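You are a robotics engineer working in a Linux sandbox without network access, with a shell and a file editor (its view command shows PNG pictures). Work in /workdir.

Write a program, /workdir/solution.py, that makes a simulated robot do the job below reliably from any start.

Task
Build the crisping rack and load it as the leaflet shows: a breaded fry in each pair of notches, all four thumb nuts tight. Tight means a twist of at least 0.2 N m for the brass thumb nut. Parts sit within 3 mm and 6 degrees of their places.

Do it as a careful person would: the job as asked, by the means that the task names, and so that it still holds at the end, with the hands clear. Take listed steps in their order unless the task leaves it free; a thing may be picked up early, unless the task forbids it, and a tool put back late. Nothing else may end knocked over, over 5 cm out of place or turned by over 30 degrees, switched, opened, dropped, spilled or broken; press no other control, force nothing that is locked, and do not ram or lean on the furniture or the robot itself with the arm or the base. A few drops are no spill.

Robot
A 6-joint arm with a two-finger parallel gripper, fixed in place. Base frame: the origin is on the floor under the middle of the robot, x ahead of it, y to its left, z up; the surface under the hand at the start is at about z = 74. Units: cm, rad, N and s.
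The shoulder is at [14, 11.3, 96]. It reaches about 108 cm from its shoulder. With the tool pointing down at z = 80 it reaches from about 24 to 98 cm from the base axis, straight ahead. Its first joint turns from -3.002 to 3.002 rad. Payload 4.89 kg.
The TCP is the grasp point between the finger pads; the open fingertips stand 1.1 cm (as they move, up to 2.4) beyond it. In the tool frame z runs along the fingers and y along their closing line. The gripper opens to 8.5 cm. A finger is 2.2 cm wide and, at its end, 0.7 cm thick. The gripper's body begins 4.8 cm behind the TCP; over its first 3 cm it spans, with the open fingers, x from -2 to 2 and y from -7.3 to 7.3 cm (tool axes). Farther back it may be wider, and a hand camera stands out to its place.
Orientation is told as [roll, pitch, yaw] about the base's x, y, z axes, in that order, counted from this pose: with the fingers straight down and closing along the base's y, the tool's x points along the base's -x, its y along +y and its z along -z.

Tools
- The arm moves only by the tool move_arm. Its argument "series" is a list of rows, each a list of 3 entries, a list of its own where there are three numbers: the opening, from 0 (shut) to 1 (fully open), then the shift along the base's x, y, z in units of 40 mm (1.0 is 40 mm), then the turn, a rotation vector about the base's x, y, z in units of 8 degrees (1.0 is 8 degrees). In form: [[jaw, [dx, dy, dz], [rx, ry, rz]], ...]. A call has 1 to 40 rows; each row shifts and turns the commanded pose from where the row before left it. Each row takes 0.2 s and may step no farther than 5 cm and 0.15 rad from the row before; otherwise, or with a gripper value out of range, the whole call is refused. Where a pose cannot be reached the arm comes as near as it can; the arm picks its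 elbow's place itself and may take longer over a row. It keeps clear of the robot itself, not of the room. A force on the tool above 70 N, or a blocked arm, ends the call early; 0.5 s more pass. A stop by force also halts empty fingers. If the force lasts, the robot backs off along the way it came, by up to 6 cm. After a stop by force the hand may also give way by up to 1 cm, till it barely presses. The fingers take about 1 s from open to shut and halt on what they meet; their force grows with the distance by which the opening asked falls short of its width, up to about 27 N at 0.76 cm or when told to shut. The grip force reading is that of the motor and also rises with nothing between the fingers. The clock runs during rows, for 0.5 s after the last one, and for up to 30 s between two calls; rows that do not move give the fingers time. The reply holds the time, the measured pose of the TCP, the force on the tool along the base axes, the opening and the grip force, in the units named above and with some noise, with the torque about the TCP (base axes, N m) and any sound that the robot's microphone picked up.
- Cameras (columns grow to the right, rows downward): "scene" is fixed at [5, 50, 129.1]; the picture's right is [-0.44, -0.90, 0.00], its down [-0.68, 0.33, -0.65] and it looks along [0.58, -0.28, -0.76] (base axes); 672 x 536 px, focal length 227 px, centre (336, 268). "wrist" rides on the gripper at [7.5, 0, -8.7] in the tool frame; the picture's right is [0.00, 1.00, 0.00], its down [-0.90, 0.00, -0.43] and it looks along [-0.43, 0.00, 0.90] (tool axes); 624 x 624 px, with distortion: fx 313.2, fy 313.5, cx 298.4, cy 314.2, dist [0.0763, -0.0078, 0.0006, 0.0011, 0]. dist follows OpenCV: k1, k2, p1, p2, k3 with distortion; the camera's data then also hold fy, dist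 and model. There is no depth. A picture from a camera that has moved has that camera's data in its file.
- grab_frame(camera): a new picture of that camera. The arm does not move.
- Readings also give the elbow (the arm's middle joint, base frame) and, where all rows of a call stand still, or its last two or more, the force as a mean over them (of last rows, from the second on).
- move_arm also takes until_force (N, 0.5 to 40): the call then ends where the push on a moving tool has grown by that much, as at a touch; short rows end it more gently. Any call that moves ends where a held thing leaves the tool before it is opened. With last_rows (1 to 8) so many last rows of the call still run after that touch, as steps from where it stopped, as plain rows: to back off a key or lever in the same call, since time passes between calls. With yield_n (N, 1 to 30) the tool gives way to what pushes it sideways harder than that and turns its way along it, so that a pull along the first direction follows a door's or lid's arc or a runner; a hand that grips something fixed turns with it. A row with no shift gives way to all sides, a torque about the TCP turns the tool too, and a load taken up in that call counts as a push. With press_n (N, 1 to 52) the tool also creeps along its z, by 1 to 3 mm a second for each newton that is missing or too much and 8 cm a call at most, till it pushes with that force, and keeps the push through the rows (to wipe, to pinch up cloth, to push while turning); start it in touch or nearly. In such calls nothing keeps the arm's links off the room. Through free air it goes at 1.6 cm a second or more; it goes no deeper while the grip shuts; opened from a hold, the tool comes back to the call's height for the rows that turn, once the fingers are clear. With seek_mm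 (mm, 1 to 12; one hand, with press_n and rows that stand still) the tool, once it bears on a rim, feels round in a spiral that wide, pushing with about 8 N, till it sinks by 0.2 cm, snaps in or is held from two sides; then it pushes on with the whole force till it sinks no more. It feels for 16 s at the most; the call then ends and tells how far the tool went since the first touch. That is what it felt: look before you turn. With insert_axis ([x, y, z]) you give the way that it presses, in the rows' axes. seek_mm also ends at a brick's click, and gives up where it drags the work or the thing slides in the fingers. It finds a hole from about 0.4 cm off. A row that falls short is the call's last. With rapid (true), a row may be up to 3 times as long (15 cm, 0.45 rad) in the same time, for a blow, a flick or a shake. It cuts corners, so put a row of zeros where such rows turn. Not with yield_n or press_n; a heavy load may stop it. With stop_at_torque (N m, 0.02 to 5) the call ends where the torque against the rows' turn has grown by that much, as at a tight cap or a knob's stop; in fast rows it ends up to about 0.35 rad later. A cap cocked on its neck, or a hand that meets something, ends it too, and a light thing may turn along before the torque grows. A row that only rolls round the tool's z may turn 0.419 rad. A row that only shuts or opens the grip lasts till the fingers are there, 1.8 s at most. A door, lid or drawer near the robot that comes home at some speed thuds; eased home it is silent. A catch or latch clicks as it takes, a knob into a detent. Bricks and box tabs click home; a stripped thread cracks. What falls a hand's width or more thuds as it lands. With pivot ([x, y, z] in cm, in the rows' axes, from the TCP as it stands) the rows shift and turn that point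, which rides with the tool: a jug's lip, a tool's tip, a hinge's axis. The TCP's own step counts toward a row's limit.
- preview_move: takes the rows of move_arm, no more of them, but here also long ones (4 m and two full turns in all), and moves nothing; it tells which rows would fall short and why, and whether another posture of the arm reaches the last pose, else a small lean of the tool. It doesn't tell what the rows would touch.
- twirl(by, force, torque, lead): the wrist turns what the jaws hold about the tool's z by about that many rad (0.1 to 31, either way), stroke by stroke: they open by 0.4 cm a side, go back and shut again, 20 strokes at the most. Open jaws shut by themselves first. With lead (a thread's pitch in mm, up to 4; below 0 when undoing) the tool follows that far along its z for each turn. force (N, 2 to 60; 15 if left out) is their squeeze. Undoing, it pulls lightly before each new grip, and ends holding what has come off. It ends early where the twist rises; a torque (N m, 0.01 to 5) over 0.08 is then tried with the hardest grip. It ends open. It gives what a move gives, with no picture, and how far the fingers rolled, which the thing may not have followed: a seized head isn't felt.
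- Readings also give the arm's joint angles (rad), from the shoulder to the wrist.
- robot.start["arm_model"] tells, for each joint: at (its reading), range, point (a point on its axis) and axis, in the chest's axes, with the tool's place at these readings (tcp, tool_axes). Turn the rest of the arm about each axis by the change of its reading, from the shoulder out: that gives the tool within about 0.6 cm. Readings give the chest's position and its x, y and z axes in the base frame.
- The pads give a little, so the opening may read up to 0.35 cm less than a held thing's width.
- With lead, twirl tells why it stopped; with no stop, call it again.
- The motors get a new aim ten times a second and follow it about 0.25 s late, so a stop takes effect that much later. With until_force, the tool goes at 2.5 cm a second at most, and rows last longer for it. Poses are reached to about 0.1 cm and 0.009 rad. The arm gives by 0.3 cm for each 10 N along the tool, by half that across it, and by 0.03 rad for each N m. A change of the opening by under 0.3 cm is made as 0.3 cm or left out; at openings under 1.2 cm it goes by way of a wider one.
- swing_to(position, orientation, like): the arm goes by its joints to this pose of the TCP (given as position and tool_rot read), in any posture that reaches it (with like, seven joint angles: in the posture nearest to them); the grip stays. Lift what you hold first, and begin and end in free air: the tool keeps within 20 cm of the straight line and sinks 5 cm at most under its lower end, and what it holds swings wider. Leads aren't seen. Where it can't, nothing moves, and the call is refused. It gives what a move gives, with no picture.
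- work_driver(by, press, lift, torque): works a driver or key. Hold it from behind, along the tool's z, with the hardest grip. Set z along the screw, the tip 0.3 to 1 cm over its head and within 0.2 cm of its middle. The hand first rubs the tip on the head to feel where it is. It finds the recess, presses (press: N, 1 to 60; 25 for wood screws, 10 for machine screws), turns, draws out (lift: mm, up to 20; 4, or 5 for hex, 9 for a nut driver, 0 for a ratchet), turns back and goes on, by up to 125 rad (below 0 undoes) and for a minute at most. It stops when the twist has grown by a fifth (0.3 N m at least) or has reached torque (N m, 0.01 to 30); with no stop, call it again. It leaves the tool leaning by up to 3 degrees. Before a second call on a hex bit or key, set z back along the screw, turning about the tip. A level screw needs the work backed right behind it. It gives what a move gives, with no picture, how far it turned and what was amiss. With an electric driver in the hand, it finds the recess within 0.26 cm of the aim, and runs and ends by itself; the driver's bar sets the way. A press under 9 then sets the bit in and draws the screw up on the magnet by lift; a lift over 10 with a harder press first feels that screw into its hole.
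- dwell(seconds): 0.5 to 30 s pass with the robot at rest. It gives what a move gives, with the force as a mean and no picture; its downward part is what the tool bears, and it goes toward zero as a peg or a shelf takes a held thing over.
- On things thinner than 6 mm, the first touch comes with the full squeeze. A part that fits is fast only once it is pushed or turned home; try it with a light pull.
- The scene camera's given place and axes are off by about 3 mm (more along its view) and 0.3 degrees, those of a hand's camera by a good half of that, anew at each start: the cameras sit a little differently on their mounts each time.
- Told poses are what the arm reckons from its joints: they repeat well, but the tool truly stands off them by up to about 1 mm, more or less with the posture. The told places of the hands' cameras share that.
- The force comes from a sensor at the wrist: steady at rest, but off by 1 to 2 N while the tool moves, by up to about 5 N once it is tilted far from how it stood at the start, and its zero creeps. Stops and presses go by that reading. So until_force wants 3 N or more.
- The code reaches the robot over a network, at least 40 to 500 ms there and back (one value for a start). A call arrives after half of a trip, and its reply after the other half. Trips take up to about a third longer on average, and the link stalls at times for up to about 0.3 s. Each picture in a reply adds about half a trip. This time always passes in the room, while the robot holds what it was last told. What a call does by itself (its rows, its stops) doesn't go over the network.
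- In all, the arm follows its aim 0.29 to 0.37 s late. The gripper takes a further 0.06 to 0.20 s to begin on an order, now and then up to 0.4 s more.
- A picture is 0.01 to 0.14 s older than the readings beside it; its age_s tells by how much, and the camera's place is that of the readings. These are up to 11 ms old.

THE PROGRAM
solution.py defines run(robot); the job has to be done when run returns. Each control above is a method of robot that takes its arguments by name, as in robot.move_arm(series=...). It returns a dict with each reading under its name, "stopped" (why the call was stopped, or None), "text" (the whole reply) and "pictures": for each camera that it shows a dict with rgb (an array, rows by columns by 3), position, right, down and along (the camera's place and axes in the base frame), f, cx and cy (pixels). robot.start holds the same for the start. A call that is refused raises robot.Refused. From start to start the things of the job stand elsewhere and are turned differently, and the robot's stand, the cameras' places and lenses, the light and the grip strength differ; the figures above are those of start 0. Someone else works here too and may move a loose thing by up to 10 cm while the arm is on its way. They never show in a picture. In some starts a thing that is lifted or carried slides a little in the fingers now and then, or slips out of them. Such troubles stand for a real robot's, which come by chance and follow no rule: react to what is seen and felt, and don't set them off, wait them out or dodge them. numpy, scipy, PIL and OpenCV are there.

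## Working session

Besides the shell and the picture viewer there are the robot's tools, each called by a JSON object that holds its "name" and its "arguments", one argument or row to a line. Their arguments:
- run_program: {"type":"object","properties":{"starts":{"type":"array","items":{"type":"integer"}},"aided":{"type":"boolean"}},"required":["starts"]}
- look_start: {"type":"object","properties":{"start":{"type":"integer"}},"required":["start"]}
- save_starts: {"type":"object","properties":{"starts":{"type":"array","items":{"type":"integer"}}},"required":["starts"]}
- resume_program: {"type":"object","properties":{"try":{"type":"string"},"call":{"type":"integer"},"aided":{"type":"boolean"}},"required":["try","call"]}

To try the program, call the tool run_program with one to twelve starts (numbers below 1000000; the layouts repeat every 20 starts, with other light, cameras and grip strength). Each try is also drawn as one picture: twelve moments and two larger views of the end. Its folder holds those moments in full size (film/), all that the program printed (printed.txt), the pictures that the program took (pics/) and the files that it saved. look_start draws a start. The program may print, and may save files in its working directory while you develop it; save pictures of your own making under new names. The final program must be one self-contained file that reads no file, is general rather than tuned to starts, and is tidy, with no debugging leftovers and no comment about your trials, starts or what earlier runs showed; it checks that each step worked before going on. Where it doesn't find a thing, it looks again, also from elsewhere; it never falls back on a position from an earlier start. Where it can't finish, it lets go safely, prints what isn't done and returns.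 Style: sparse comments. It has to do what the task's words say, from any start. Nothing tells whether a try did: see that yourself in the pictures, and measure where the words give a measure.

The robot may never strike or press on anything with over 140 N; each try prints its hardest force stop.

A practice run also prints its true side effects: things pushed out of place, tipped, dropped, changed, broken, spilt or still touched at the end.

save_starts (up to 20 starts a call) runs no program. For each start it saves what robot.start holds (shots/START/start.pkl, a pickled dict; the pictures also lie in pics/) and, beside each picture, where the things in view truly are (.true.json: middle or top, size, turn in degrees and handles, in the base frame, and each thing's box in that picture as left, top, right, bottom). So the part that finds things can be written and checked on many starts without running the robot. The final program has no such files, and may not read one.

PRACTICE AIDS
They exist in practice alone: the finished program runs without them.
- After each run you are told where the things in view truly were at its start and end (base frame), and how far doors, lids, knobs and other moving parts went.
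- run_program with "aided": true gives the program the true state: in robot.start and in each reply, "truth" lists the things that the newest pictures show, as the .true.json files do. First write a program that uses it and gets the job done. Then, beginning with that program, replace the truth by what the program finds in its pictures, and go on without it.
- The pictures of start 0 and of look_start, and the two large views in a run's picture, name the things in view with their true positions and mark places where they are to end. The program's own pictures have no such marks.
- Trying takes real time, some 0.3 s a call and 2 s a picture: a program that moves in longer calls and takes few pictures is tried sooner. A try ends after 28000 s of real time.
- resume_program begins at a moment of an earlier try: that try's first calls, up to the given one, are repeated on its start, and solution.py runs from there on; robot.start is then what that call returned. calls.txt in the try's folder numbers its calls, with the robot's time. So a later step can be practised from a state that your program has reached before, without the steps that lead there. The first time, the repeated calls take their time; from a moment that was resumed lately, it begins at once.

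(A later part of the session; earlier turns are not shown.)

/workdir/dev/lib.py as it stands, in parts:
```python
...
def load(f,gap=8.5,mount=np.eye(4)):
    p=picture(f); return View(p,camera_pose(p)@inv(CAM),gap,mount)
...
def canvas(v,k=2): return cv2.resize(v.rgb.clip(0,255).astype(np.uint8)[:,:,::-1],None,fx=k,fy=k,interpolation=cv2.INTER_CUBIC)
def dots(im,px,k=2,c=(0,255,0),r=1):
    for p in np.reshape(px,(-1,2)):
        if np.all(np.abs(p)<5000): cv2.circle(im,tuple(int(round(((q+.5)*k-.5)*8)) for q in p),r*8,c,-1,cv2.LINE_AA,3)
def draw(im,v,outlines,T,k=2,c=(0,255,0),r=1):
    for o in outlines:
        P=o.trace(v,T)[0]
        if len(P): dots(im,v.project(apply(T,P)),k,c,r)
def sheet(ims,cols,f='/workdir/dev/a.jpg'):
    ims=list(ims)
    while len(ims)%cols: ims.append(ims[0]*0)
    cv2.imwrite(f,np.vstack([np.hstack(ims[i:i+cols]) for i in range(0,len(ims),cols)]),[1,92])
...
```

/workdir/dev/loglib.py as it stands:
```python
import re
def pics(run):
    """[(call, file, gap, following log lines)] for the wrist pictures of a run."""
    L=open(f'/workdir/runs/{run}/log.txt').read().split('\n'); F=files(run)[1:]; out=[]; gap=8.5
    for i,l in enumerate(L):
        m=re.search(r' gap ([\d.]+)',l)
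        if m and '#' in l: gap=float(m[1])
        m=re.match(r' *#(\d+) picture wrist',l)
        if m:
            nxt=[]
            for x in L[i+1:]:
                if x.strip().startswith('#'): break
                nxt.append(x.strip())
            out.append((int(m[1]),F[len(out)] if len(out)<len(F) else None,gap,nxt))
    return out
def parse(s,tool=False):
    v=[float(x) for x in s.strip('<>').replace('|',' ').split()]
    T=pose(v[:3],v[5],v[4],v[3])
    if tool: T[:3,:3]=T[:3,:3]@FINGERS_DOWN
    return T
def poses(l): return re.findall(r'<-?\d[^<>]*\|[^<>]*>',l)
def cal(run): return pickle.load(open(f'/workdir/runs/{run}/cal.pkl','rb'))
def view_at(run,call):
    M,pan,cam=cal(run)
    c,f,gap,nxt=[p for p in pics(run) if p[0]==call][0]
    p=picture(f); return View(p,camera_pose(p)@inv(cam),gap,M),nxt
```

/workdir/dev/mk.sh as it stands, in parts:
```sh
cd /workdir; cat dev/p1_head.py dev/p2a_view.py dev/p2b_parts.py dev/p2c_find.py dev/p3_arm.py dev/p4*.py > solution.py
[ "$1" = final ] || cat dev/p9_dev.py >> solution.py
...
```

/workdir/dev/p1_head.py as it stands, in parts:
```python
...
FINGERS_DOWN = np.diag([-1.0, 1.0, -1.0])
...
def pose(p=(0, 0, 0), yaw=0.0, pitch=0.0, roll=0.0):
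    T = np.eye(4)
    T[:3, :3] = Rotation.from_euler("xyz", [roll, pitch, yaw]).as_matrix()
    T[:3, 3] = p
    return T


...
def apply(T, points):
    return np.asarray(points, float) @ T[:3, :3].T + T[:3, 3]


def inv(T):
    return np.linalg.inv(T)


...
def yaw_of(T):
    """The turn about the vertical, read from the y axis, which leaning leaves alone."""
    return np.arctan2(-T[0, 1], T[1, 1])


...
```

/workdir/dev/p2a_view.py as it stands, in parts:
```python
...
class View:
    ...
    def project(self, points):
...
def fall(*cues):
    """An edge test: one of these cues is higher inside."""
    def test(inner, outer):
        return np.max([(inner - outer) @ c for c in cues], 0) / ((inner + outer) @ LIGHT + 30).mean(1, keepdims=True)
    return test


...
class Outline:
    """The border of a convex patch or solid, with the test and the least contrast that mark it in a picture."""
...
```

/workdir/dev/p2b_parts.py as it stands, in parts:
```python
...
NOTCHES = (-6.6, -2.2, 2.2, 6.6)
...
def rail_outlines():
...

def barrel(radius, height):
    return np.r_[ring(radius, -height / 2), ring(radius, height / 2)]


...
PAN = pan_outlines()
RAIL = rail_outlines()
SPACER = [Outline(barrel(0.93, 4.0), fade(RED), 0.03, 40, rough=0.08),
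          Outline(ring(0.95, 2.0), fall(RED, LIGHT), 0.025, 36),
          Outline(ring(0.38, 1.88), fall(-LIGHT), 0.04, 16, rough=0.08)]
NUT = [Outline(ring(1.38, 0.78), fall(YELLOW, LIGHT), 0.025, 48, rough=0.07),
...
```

View /workdir/dev/a.jpg

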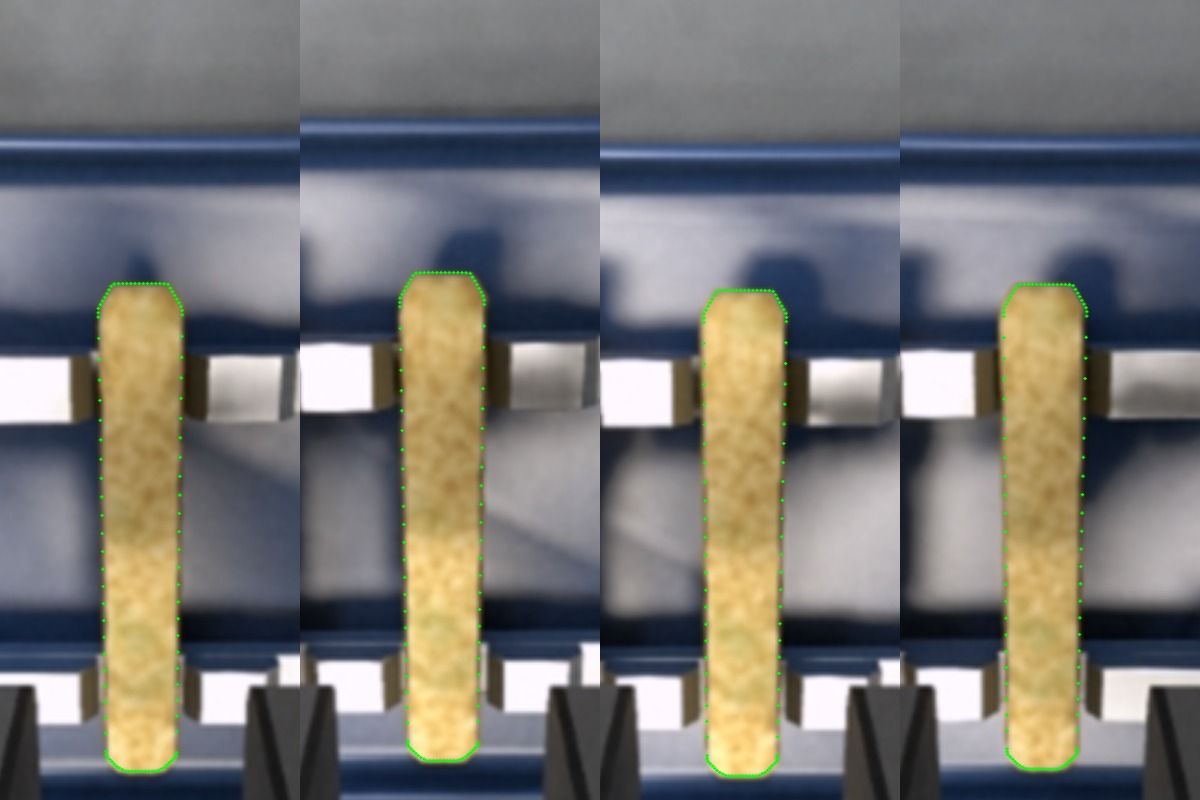

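```bash
cd /workdir && python3 - <<'E'
s=open('dev/p2b_parts.py').read()
s=s.replace('''def barrel(radius, height):''','''class NotchEdges(Outline):
    """The edges that run across a rail, which tell how far along it is held."""

    def __init__(self):
        steps = [(c + side * u, z, c) for c in NOTCHES for side in (-1, 1) for u, z in ((1.42, 0.9), (1.05, 0.5))]
        super().__init__(np.array([(u, y, z, c) for u, z, c in steps for y in np.linspace(-0.5, 0.5, 6)]),
                         fall(LIGHT, -LIGHT), 0.015, 0)

    def trace(self, view, T):
        u, _, z, c = self.corners.T
        eye = apply(inv(T), view.eye)
        points = self.corners[np.abs(u + (0.9 - z) * (eye[0] - u) / (eye[2] - z) - c) < 1.43, :3]
        return points, np.tile((0.0, 1.0, 0.0), (len(points), 1))


def barrel(radius, height):''')
s=s.replace("RAIL = rail_outlines()\n","RAIL = rail_outlines()\nHELD_RAIL = [NotchEdges(), Outline(box((-10.5, 10.5), (-0.7, 0.7), [0.9]), fall(LIGHT, -LIGHT), 0.015, 80,\n                                   lambda P, eye: (np.abs(np.abs(np.abs(P[:, 0]) - 4.4) - 2.2) > 1.5) & (P[:, 0] * eye[0] > 0))]\n")
open('dev/p2b_parts.py','w').write(s)
E
cat > dev/t15.py <<'E'
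exec(open('/workdir/dev/lib.py').read()); exec(open('/workdir/dev/loglib.py').read())
run='009_start4'
for p in pics(run):
    if 1.3<p[2]<1.45 and any('see_held' in l for l in p[3]):
        v,nxt=view_at(run,p[0]); G=v.tool@pose((0,0.04,1.82),0,np.pi)
        G=v.tool@np.r_[np.c_[FINGERS_DOWN,[0,0.04,1.82]],[[0,0,0,1]]]
        t=time.time()
        F=[fit([v],HELD_RAIL,G@pose((x,0,z),pitch=a),[0.2,0.1,0.2,0,0.03,0.005],0.2) for x in np.arange(-1.2,1.3,0.3) for z in (0,-0.35,-0.7) for a in (-0.08,0,0.08)]
        F.sort(key=lambda f:-f[1]); out=[]
        for T,s,seen in F:
            H=inv(G)@T; k=np.array([H[0,3],H[2,3],5*H[2,0]])
            if all(np.abs(k-o[0]).max()>0.15 for o in out): out.append((k,s))
        print(p[0],'%.1f'%(time.time()-t),' | '.join('%.2f %.2f %.3f s%.2f'%(k[0],k[1],k[2]/5,s) for k,s in out[:4]), 'tight %.2f'%fit([v],HELD_RAIL,G,[0.1,0.1,0.03,0,0.005,0.005],0.2)[1])
E
python3 dev/t15.py
```

```text
25 0.3 0.03 -0.00 0.014 s0.76 | 0.41 -0.38 0.029 s0.58 | -0.33 -0.51 0.004 s0.57 | 0.01 -0.19 -0.030 s0.56 tight 0.69
28 0.3 -0.09 -0.51 -0.059 s0.56 | -0.06 -0.40 -0.021 s0.54 | 0.02 0.02 0.012 s0.50 | -0.46 -0.33 -0.013 s0.49 tight 0.53
39 0.3 0.14 -0.09 0.019 s0.54 | 0.01 -0.42 -0.009 s0.51 | -0.01 -0.02 0.032 s0.51 | -0.01 -0.55 -0.042 s0.51 tight 0.48
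42 0.3 0.13 -0.03 0.020 s0.56 | -0.01 0.12 -0.019 s0.53 | -0.09 -0.42 -0.062 s0.53 | -0.45 -0.21 -0.013 s0.51 tight 0.61
49 0.3 0.01 0.08 -0.021 s0.56 | 0.12 -0.00 0.012 s0.52 | -0.02 -0.53 -0.060 s0.51 | -0.06 -0.33 -0.110 s0.51 tight 0.51
179 0.3 0.09 -0.06 0.008 s0.71 | -0.38 -0.38 -0.014 s0.55 | 0.02 -0.68 -0.100 s0.54 | 0.32 -0.27 0.011 s0.53 tight 0.69
182 0.3 -0.02 -0.57 -0.060 s0.55 | -0.38 -0.37 -0.014 s0.51 | 0.09 -0.03 0.007 s0.50 | 0.01 -0.48 -0.019 s0.49 tight 0.55
193 0.3 -0.04 -0.12 0.012 s0.72 | 0.06 -0.27 0.024 s0.64 | -0.30 0.12 -0.105 s0.54 | -0.42 -0.57 -0.001 s0.53 tight 0.66
203 0.3 0.25 -0.23 0.029 s0.78 | 0.00 -0.38 -0.097 s0.59 | 0.08 -0.13 -0.033 s0.57 | 0.06 -0.67 -0.100 s0.56 tight 0.72
206 0.3 0.12 -0.27 0.011 s0.59 | 0.09 -0.74 -0.009 s0.53 | 0.24 -0.44 0.031 s0.53 | 0.04 -0.84 -0.056 s0.52 tight 0.44
```

```bash
cd /workdir && cat > dev/t15.py <<'E'
exec(open('/workdir/dev/lib.py').read()); exec(open('/workdir/dev/loglib.py').read())
run='009_start4'; ims=[]
for p in pics(run):
    if p[0] in (25,28,39,42,179,182,203,206):
        v,nxt=view_at(run,p[0])
        G=v.tool@np.r_[np.c_[FINGERS_DOWN,[0,0.04,1.82]],[[0,0,0,1]]]
        im=cv2.resize((255*(v.rgb.clip(0,255)/255)**0.55).astype(np.uint8)[:,:,::-1],None,fx=2,fy=2,interpolation=cv2.INTER_CUBIC)
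        P=HELD_RAIL[0].trace(v,G)[0]; P=P[P[:,1]>0.45]+[0,0.35,0]
        dots(im,v.project(apply(G,P)),2,(0,255,0),2)
        ims.append(im[200:1248,520:680])
sheet(ims,8)
E
python3 dev/t15.py
```

```text
(no output)
```

View /workdir/dev/a.jpg

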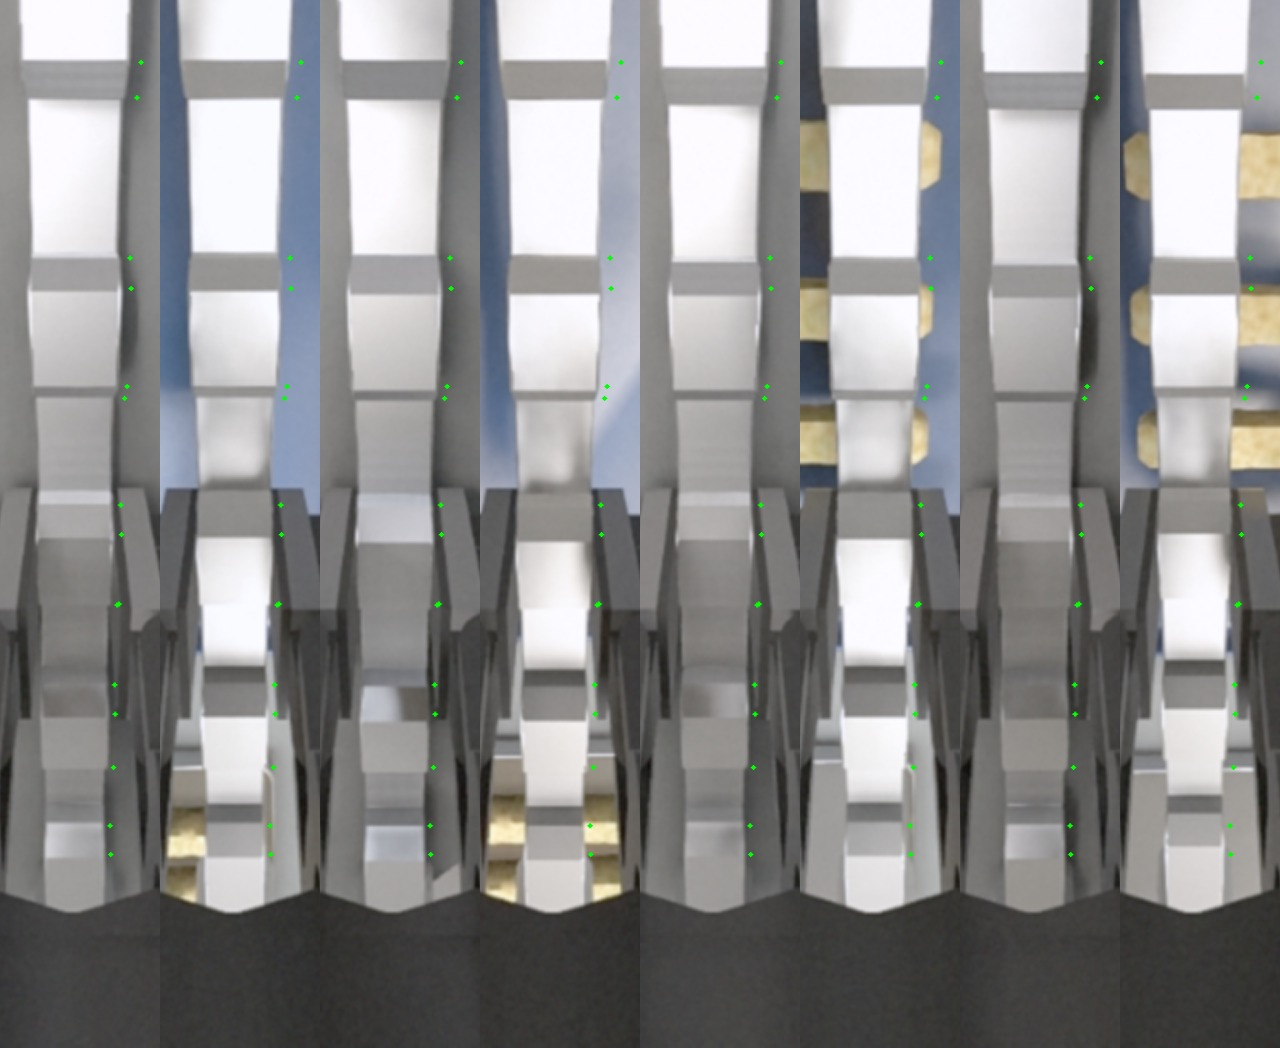

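```bash
cd /workdir && python3 - <<'E'
s=open('dev/p2b_parts.py').read()
a=s.index('class NotchEdges'); b=s.index('def barrel')
s=s[:a]+'''class NotchSides(Outline):
    """The borders of the notches' sides, which are duller than a rail's level faces."""

    def __init__(self):
        super().__init__(None, fall(-LIGHT), 0.02, 6)

    def trace(self, view, T):
        u, _, z = apply(inv(T), view.eye)
        borders = []
        for c, side in itertools.product(NOTCHES, (-1, 1)):
            behind = side * (u - c) - 1.05
            if behind < 0.65 * z:
                low = -0.1 if behind < 0 else 0.5
                borders += [(c + 1.42 * side, 0.9, side), (c + 1.05 * side, low, -side)]
        across = np.linspace(-0.5, 0.5, self.samples)
        return (np.array([(x, y, h) for x, h, _ in borders for y in across]),
                np.array([(0.0, way, 0.0) for _, _, way in borders for _ in across]))


'''+s[b:]
s=s.replace('NotchEdges()','NotchSides()')
open('dev/p2b_parts.py','w').write(s)
E
cat > dev/t15.py <<'E'
exec(open('/workdir/dev/lib.py').read()); exec(open('/workdir/dev/loglib.py').read())
run='009_start4'
for p in pics(run):
    if 1.3<p[2]<1.45 and any('see_held' in l for l in p[3]):
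        v,nxt=view_at(run,p[0])
        G=v.tool@np.r_[np.c_[FINGERS_DOWN,[0,0.04,1.82]],[[0,0,0,1]]]
        t=time.time()
        F=[fit([v],HELD_RAIL,G@pose((x,0,z),pitch=a),[0.2,0.1,0.2,0,0.03,0.005],0.2) for x in np.arange(-1.2,1.3,0.3) for z in (0,-0.35,-0.7) for a in (-0.08,0,0.08)]
        F.sort(key=lambda f:-f[1]); out=[]
        for T,s,seen in F:
            H=inv(G)@T; k=np.array([H[0,3],H[2,3],5*H[2,0]])
            if all(np.abs(k-o[0]).max()>0.15 for o in out): out.append((k,s))
        T,s,_=fit([v],HELD_RAIL,G,[0.1,0.1,0.03,0,0.005,0.005],0.2)
        print(p[0],'%.1f'%(time.time()-t),' | '.join('%.2f %.2f %.3f s%.2f'%(k[0],k[1],k[2]/5,s) for k,s in out[:4]), 'tight %.2f'%s,(inv(G)@T)[:3,3])
E
python3 dev/t15.py
```

```text
25 0.3 0.11 -0.10 0.029 s0.77 | 0.13 -0.30 0.008 s0.62 | -0.01 0.06 0.011 s0.56 | 0.21 -0.72 -0.032 s0.51 tight 0.57 [-0.003  0.003  0.041]
28 0.3 -0.01 0.07 0.010 s0.82 | 0.01 -0.09 -0.011 s0.66 | 0.09 -0.25 0.002 s0.62 | -0.05 -0.45 -0.092 s0.53 tight 0.82 [-0.002 -0.014  0.054]
39 0.3 0.11 -0.01 0.021 s0.69 | 0.01 0.15 0.005 s0.65 | -0.00 -0.20 -0.065 s0.62 | 0.10 -0.41 -0.048 s0.62 tight 0.49 [0.052 0.003 0.051]
42 0.3 0.01 0.17 0.003 s0.79 | 0.03 -0.03 -0.023 s0.68 | 0.08 -0.54 -0.076 s0.57 | -0.04 -0.34 -0.101 s0.52 tight 0.66 [ 0.058 -0.013  0.075]
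49 0.3 0.01 0.17 -0.008 s0.82 | 0.11 0.02 0.011 s0.67 | 0.02 -0.01 -0.036 s0.60 | -0.06 -0.32 -0.111 s0.55 tight 0.67 [ 0.078 -0.016  0.055]
179 0.3 0.20 -0.34 0.005 s0.61 | 0.19 -0.15 0.027 s0.57 | 0.05 -0.36 -0.064 s0.53 | 0.08 -0.12 -0.012 s0.52 tight 0.49 [0.064 0.004 0.007]
182 0.3 0.07 0.02 0.005 s0.81 | 0.16 -0.27 -0.001 s0.62 | 0.02 -0.49 -0.095 s0.54 | 0.14 -0.68 -0.074 s0.50 tight 0.79 [ 0.068 -0.003  0.017]
193 0.3 0.04 -0.19 0.022 s0.78 | -0.08 -0.03 0.008 s0.68 | 0.05 -0.37 0.003 s0.68 | 0.05 -0.67 -0.045 s0.62 tight 0.64 [-0.084  0.009 -0.021]
203 0.3 0.25 -0.19 0.035 s0.73 | 0.25 -0.36 0.011 s0.72 | 0.24 0.13 0.078 s0.58 | 0.12 -0.02 0.017 s0.58 tight 0.56 [ 0.11   0.003 -0.004]
206 0.3 0.12 -0.24 0.004 s0.81 | 0.12 -0.11 0.039 s0.65 | 0.13 -0.40 -0.012 s0.61 | 0.10 -0.51 0.038 s0.51 tight 0.70 [ 0.105 -0.035 -0.144]
```

```bash
cd /workdir && sed -n '508,513p;547,552p;652,655p' runs/009_start4/log.txt | cut -c1-200; grep -E 'seated view thumb' runs/009_start4/log.txt | cut -c1-170; grep -n 'out of reach' runs/009_start4/log.txt | cut -c1-130; python3 -c "
import json;print(json.load(open('/workdir/shots/0/pics/000_wrist.true.json')) if 0 else open('/workdir/shots/0/pics/000_scene.true.json').read()[:900])"
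```

```text
  > thread_on <-11.50 -3.60 10.58|0.000 0.000 0.000> <58.76 22.66 86.66|0.005 -0.018 0.852> False
   #221 move_arm 2  t 485.8 [58.76, 22.69, 88.68] [0.007, -0.014, 0.85] F [-0.2, 0.2, -0.6] gap 2.68 24.8 
   #222 move_arm 4 {'until_force': 8.0} t 487.9 [58.77, 22.69, 87.24] [0.005, -0.014, 0.85] F [-0.6, 0.2, 0.0] gap 2.68 25.5 stopped in row 4: the force on the tool changed by as much as was asked; th
   #223 move_arm 1 {'until_force': 8.0} t 489.2 [58.77, 22.69, 87.24] [0.005, -0.014, 0.85] F [-1.6, -0.1, 4.7] gap 2.68 24.6 
   = lower <58.76 22.66 86.96|0.005 -0.018 0.852> 8.00 -> 0.00 
  < thread_on -> True 
  > thread_on <-11.50 3.60 10.58|0.000 0.000 0.000> <53.97 17.19 86.57|0.003 -0.008 0.849> False
   #239 move_arm 2  t 678.2 [54.01, 17.21, 88.6] [0.007, -0.005, 0.85] F [-0.4, -0.4, -0.1] gap 2.59 25.0 
   #240 move_arm 4 {'until_force': 8.0} t 680.2 [53.96, 17.22, 87.17] [0.002, -0.01, 0.85] F [-0.3, 0.1, 0.6] gap 2.56 24.9 stopped in row 4: the force on the tool changed by as much as was asked; the
   #241 move_arm 1 {'until_force': 8.0} t 681.5 [53.96, 17.22, 87.17] [0.002, -0.01, 0.85] F [-2.1, -0.2, 7.6] gap 2.56 25.0 
   = lower <53.97 17.19 86.87|0.003 -0.008 0.849> 8.00 -> 0.00 
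  < thread_on -> True 
   #288 move_arm 4 {'until_force': 8.0} t 1183.9 [36.67, 32.36, 87.22] [0.0, -0.007, 0.85] F [-0.8, -0.5, 1.0] gap 2.56 24.8 stopped in row 4: the force on the tool changed by as much as was asked; th
   #289 move_arm 1 {'until_force': 8.0} t 1185.2 [36.67, 32.36, 87.22] [0.0, -0.007, 0.85] F [-2.2, 2.0, 5.3] gap 2.56 25.1 
   = lower <36.67 32.29 86.96|0.001 -0.011 0.851> 8.00 -> 0.00 
  < thread_on -> True 
 = seated view thumb nut <-11.50 -3.60 10.58|0.000 0.000 0.000> -> (<58.83 22.73 84.56|0.000 0.000 2.421> 0.04) sup 0.96 seen 1.00
 = seated view thumb nut <-11.50 3.60 10.58|0.000 0.000 0.000> -> (<54.02 17.29 84.62|0.000 0.000 2.420> 0.07) sup 1.00 seen 1.00
 = seated view thumb nut <11.50 -3.60 10.58|0.000 0.000 0.000> -> (<41.48 37.88 84.59|0.000 0.000 2.421> 0.06) sup 0.99 seen 1.00
 = seated view thumb nut <11.50 3.60 10.58|0.000 0.000 0.000> -> (<36.76 32.45 84.59|0.000 0.000 2.423> 0.39) sup 0.99 seen 1.00
592:  #259 move_arm 15  t 969.0 [20.91, 27.54, 91.07] [-0.002, -0.004, 0.653] F [-0.1, -0.4, 0.4] gap 4.32 0.0 out of reach, appro
595:  #261 move_arm 5  t 971.3 [20.91, 27.53, 91.08] [0.0, -0.004, 0.653] F [-0.2, -0.5, 0.4] gap 4.32 0.0 out of reach, approache
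694:  #309 move_arm 11  t 1387.6 [25.57, 30.71, 106.97] [0.0, 0.002, 0.998] F [-0.3, 0.0, 0.0] gap 0.0 19.5 out of reach, approach
712:  #321 move_arm 11  t 1413.6 [25.57, 30.77, 106.98] [-0.002, 0.002, 2.501] F [0.0, -0.3, 0.4] gap 0.0 20.3 out of reach, appro
730:  #333 move_arm 11  t 1440.7 [25.52, 30.78, 107.02] [-0.001, -0.003, -0.494] F [-0.2, 0.2, 0.2] gap 0.0 19.7 out of reach, app
{"time_s": 0.0, "things": [{"name": "drip pan", "centre": [54.5, 25.3, 79.6], "size": [29.0, 17.0, 11.3], "yaw": -40.0, "tilt": 0, "foot_top_z": [74.0, 85.3], "box": [300, 202, 368, 287]}, {"name": "notched rail", "centre": [17.3, 33.2, 74.9], "size": [25.1, 2.1, 1.8], "yaw": -36.0, "tilt": 0, "foot_top_z": [74.0, 75.8], "box": [368, 310, 383, 422]}, {"name": "rack spacer", "centre": [28.9, 49.4, 76.0], "size": [1.9, 1.9, 4.0], "yaw": 177.0, "tilt": 0, "foot_top_z": [74.0, 78.0], "box": [289, 335, 299, 350]}, {"name": "notched rail", "centre": [22.3, 37.1, 74.9], "size": [25.1, 2.1, 1.8], "yaw": -46.0, "tilt": 0, "foot_top_z": [74.0, 75.8], "box": [331, 303, 368, 403]}, {"name": "rack spacer", "centre": [33.9, 62.7, 76.0], "size": [1.9, 1.9, 4.0], "yaw": 103.0, "tilt": 0, "foot_top_z": [74.0, 78.0], "box": [227, 341, 241, 355]}, {"name": "notched rail", "centre": [26.5, 41.9, 74.9], "siz
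```

```bash
cd /workdir && cat > dev/t16.py <<'E'
exec(open('/workdir/dev/lib.py').read()); exec(open('/workdir/dev/loglib.py').read())
run='009_start4'; ims=[]
G=pose((47.76,27.59,74),2.422)
for p in pics(run):
    L=[l for l in p[3] if 'follow_pan' in l]
    if L and p[0]>170:
        v,_=view_at(run,p[0]); o=[]
        for z,reach in ((0.15,0.6),(0.03,0.6),(0.0,0.6),(0.0,0.25)):
            T,s,seen=fit([v],PAN,G,[0.3,0.3,z,0,0,0.02],reach); D=inv(G)@T
            o.append('%5.2f %5.2f %5.2f %6.3f s%.2f'%(*D[:3,3],yaw_of(D),s))
        print(p[0],' | '.join(o))
        if '73.63' in L[0] or 'sup 0.60' in L[0]:
            im=canvas(v,1); draw(im,v,PAN,G,1); ims.append(im)
sheet(ims,2)
E
python3 dev/t16.py
```

```text
173 -0.01  0.01 -0.01  0.000 s0.95 | -0.01  0.01 -0.00  0.000 s0.95 | -0.01  0.02  0.00  0.000 s0.95 | -0.01  0.02  0.00  0.000 s0.95
182 -0.07  0.02  0.06  0.000 s0.94 | -0.06  0.02  0.04  0.000 s0.94 | -0.04  0.03  0.00 -0.000 s0.93 | -0.04  0.03  0.00 -0.000 s0.93
187 -0.03  0.01  0.02 -0.000 s0.94 | -0.03  0.01  0.02 -0.000 s0.94 | -0.02  0.01  0.00 -0.000 s0.94 | -0.02  0.01  0.00 -0.000 s0.94
206 -0.03  0.00  0.02  0.000 s0.60 | -0.03 -0.00  0.01  0.000 s0.61 | -0.03 -0.00  0.00  0.000 s0.61 | -0.03 -0.00  0.00  0.000 s0.61
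211 -0.01  0.01  0.01  0.000 s0.63 | -0.01  0.01  0.01  0.000 s0.64 | -0.01  0.01  0.00  0.000 s0.64 | -0.01  0.01  0.00  0.000 s0.64
220  0.03 -0.01 -0.00  0.000 s0.74 |  0.03 -0.01 -0.00  0.000 s0.74 |  0.03 -0.01  0.00  0.000 s0.74 |  0.03 -0.01  0.00  0.000 s0.74
229 -0.02 -0.01 -0.01 -0.001 s0.85 | -0.02 -0.01 -0.01 -0.001 s0.85 | -0.02 -0.00  0.00 -0.000 s0.85 | -0.02 -0.00  0.00 -0.000 s0.85
238  0.03  0.02 -0.03 -0.002 s0.84 |  0.03  0.03 -0.01 -0.002 s0.83 |  0.03  0.03  0.00 -0.002 s0.82 |  0.03  0.03  0.00 -0.002 s0.82
248 -0.03  0.01 -0.02 -0.002 s0.53 | -0.02  0.01 -0.00 -0.002 s0.53 | -0.02  0.01  0.00 -0.002 s0.52 | -0.02  0.01  0.00 -0.002 s0.52
268  0.01  0.01  0.02 -0.002 s0.78 |  0.01  0.01  0.01 -0.001 s0.78 |  0.01  0.01  0.00 -0.001 s0.78 |  0.01  0.01  0.00 -0.001 s0.78
277 -0.02  0.04 -0.03 -0.001 s0.74 | -0.02  0.03 -0.01 -0.001 s0.74 | -0.01  0.03  0.00 -0.001 s0.74 | -0.01  0.03  0.00 -0.001 s0.74
286 -0.02  0.06  0.01 -0.001 s0.88 | -0.02  0.06  0.00 -0.001 s0.88 | -0.02  0.06  0.00 -0.000 s0.88 | -0.02  0.06  0.00 -0.000 s0.88
295 -0.04  0.03 -0.37  0.001 s0.85 | -0.03  0.04 -0.00  0.001 s0.72 | -0.02  0.05  0.00  0.001 s0.72 | -0.02  0.05  0.00  0.001 s0.72
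```

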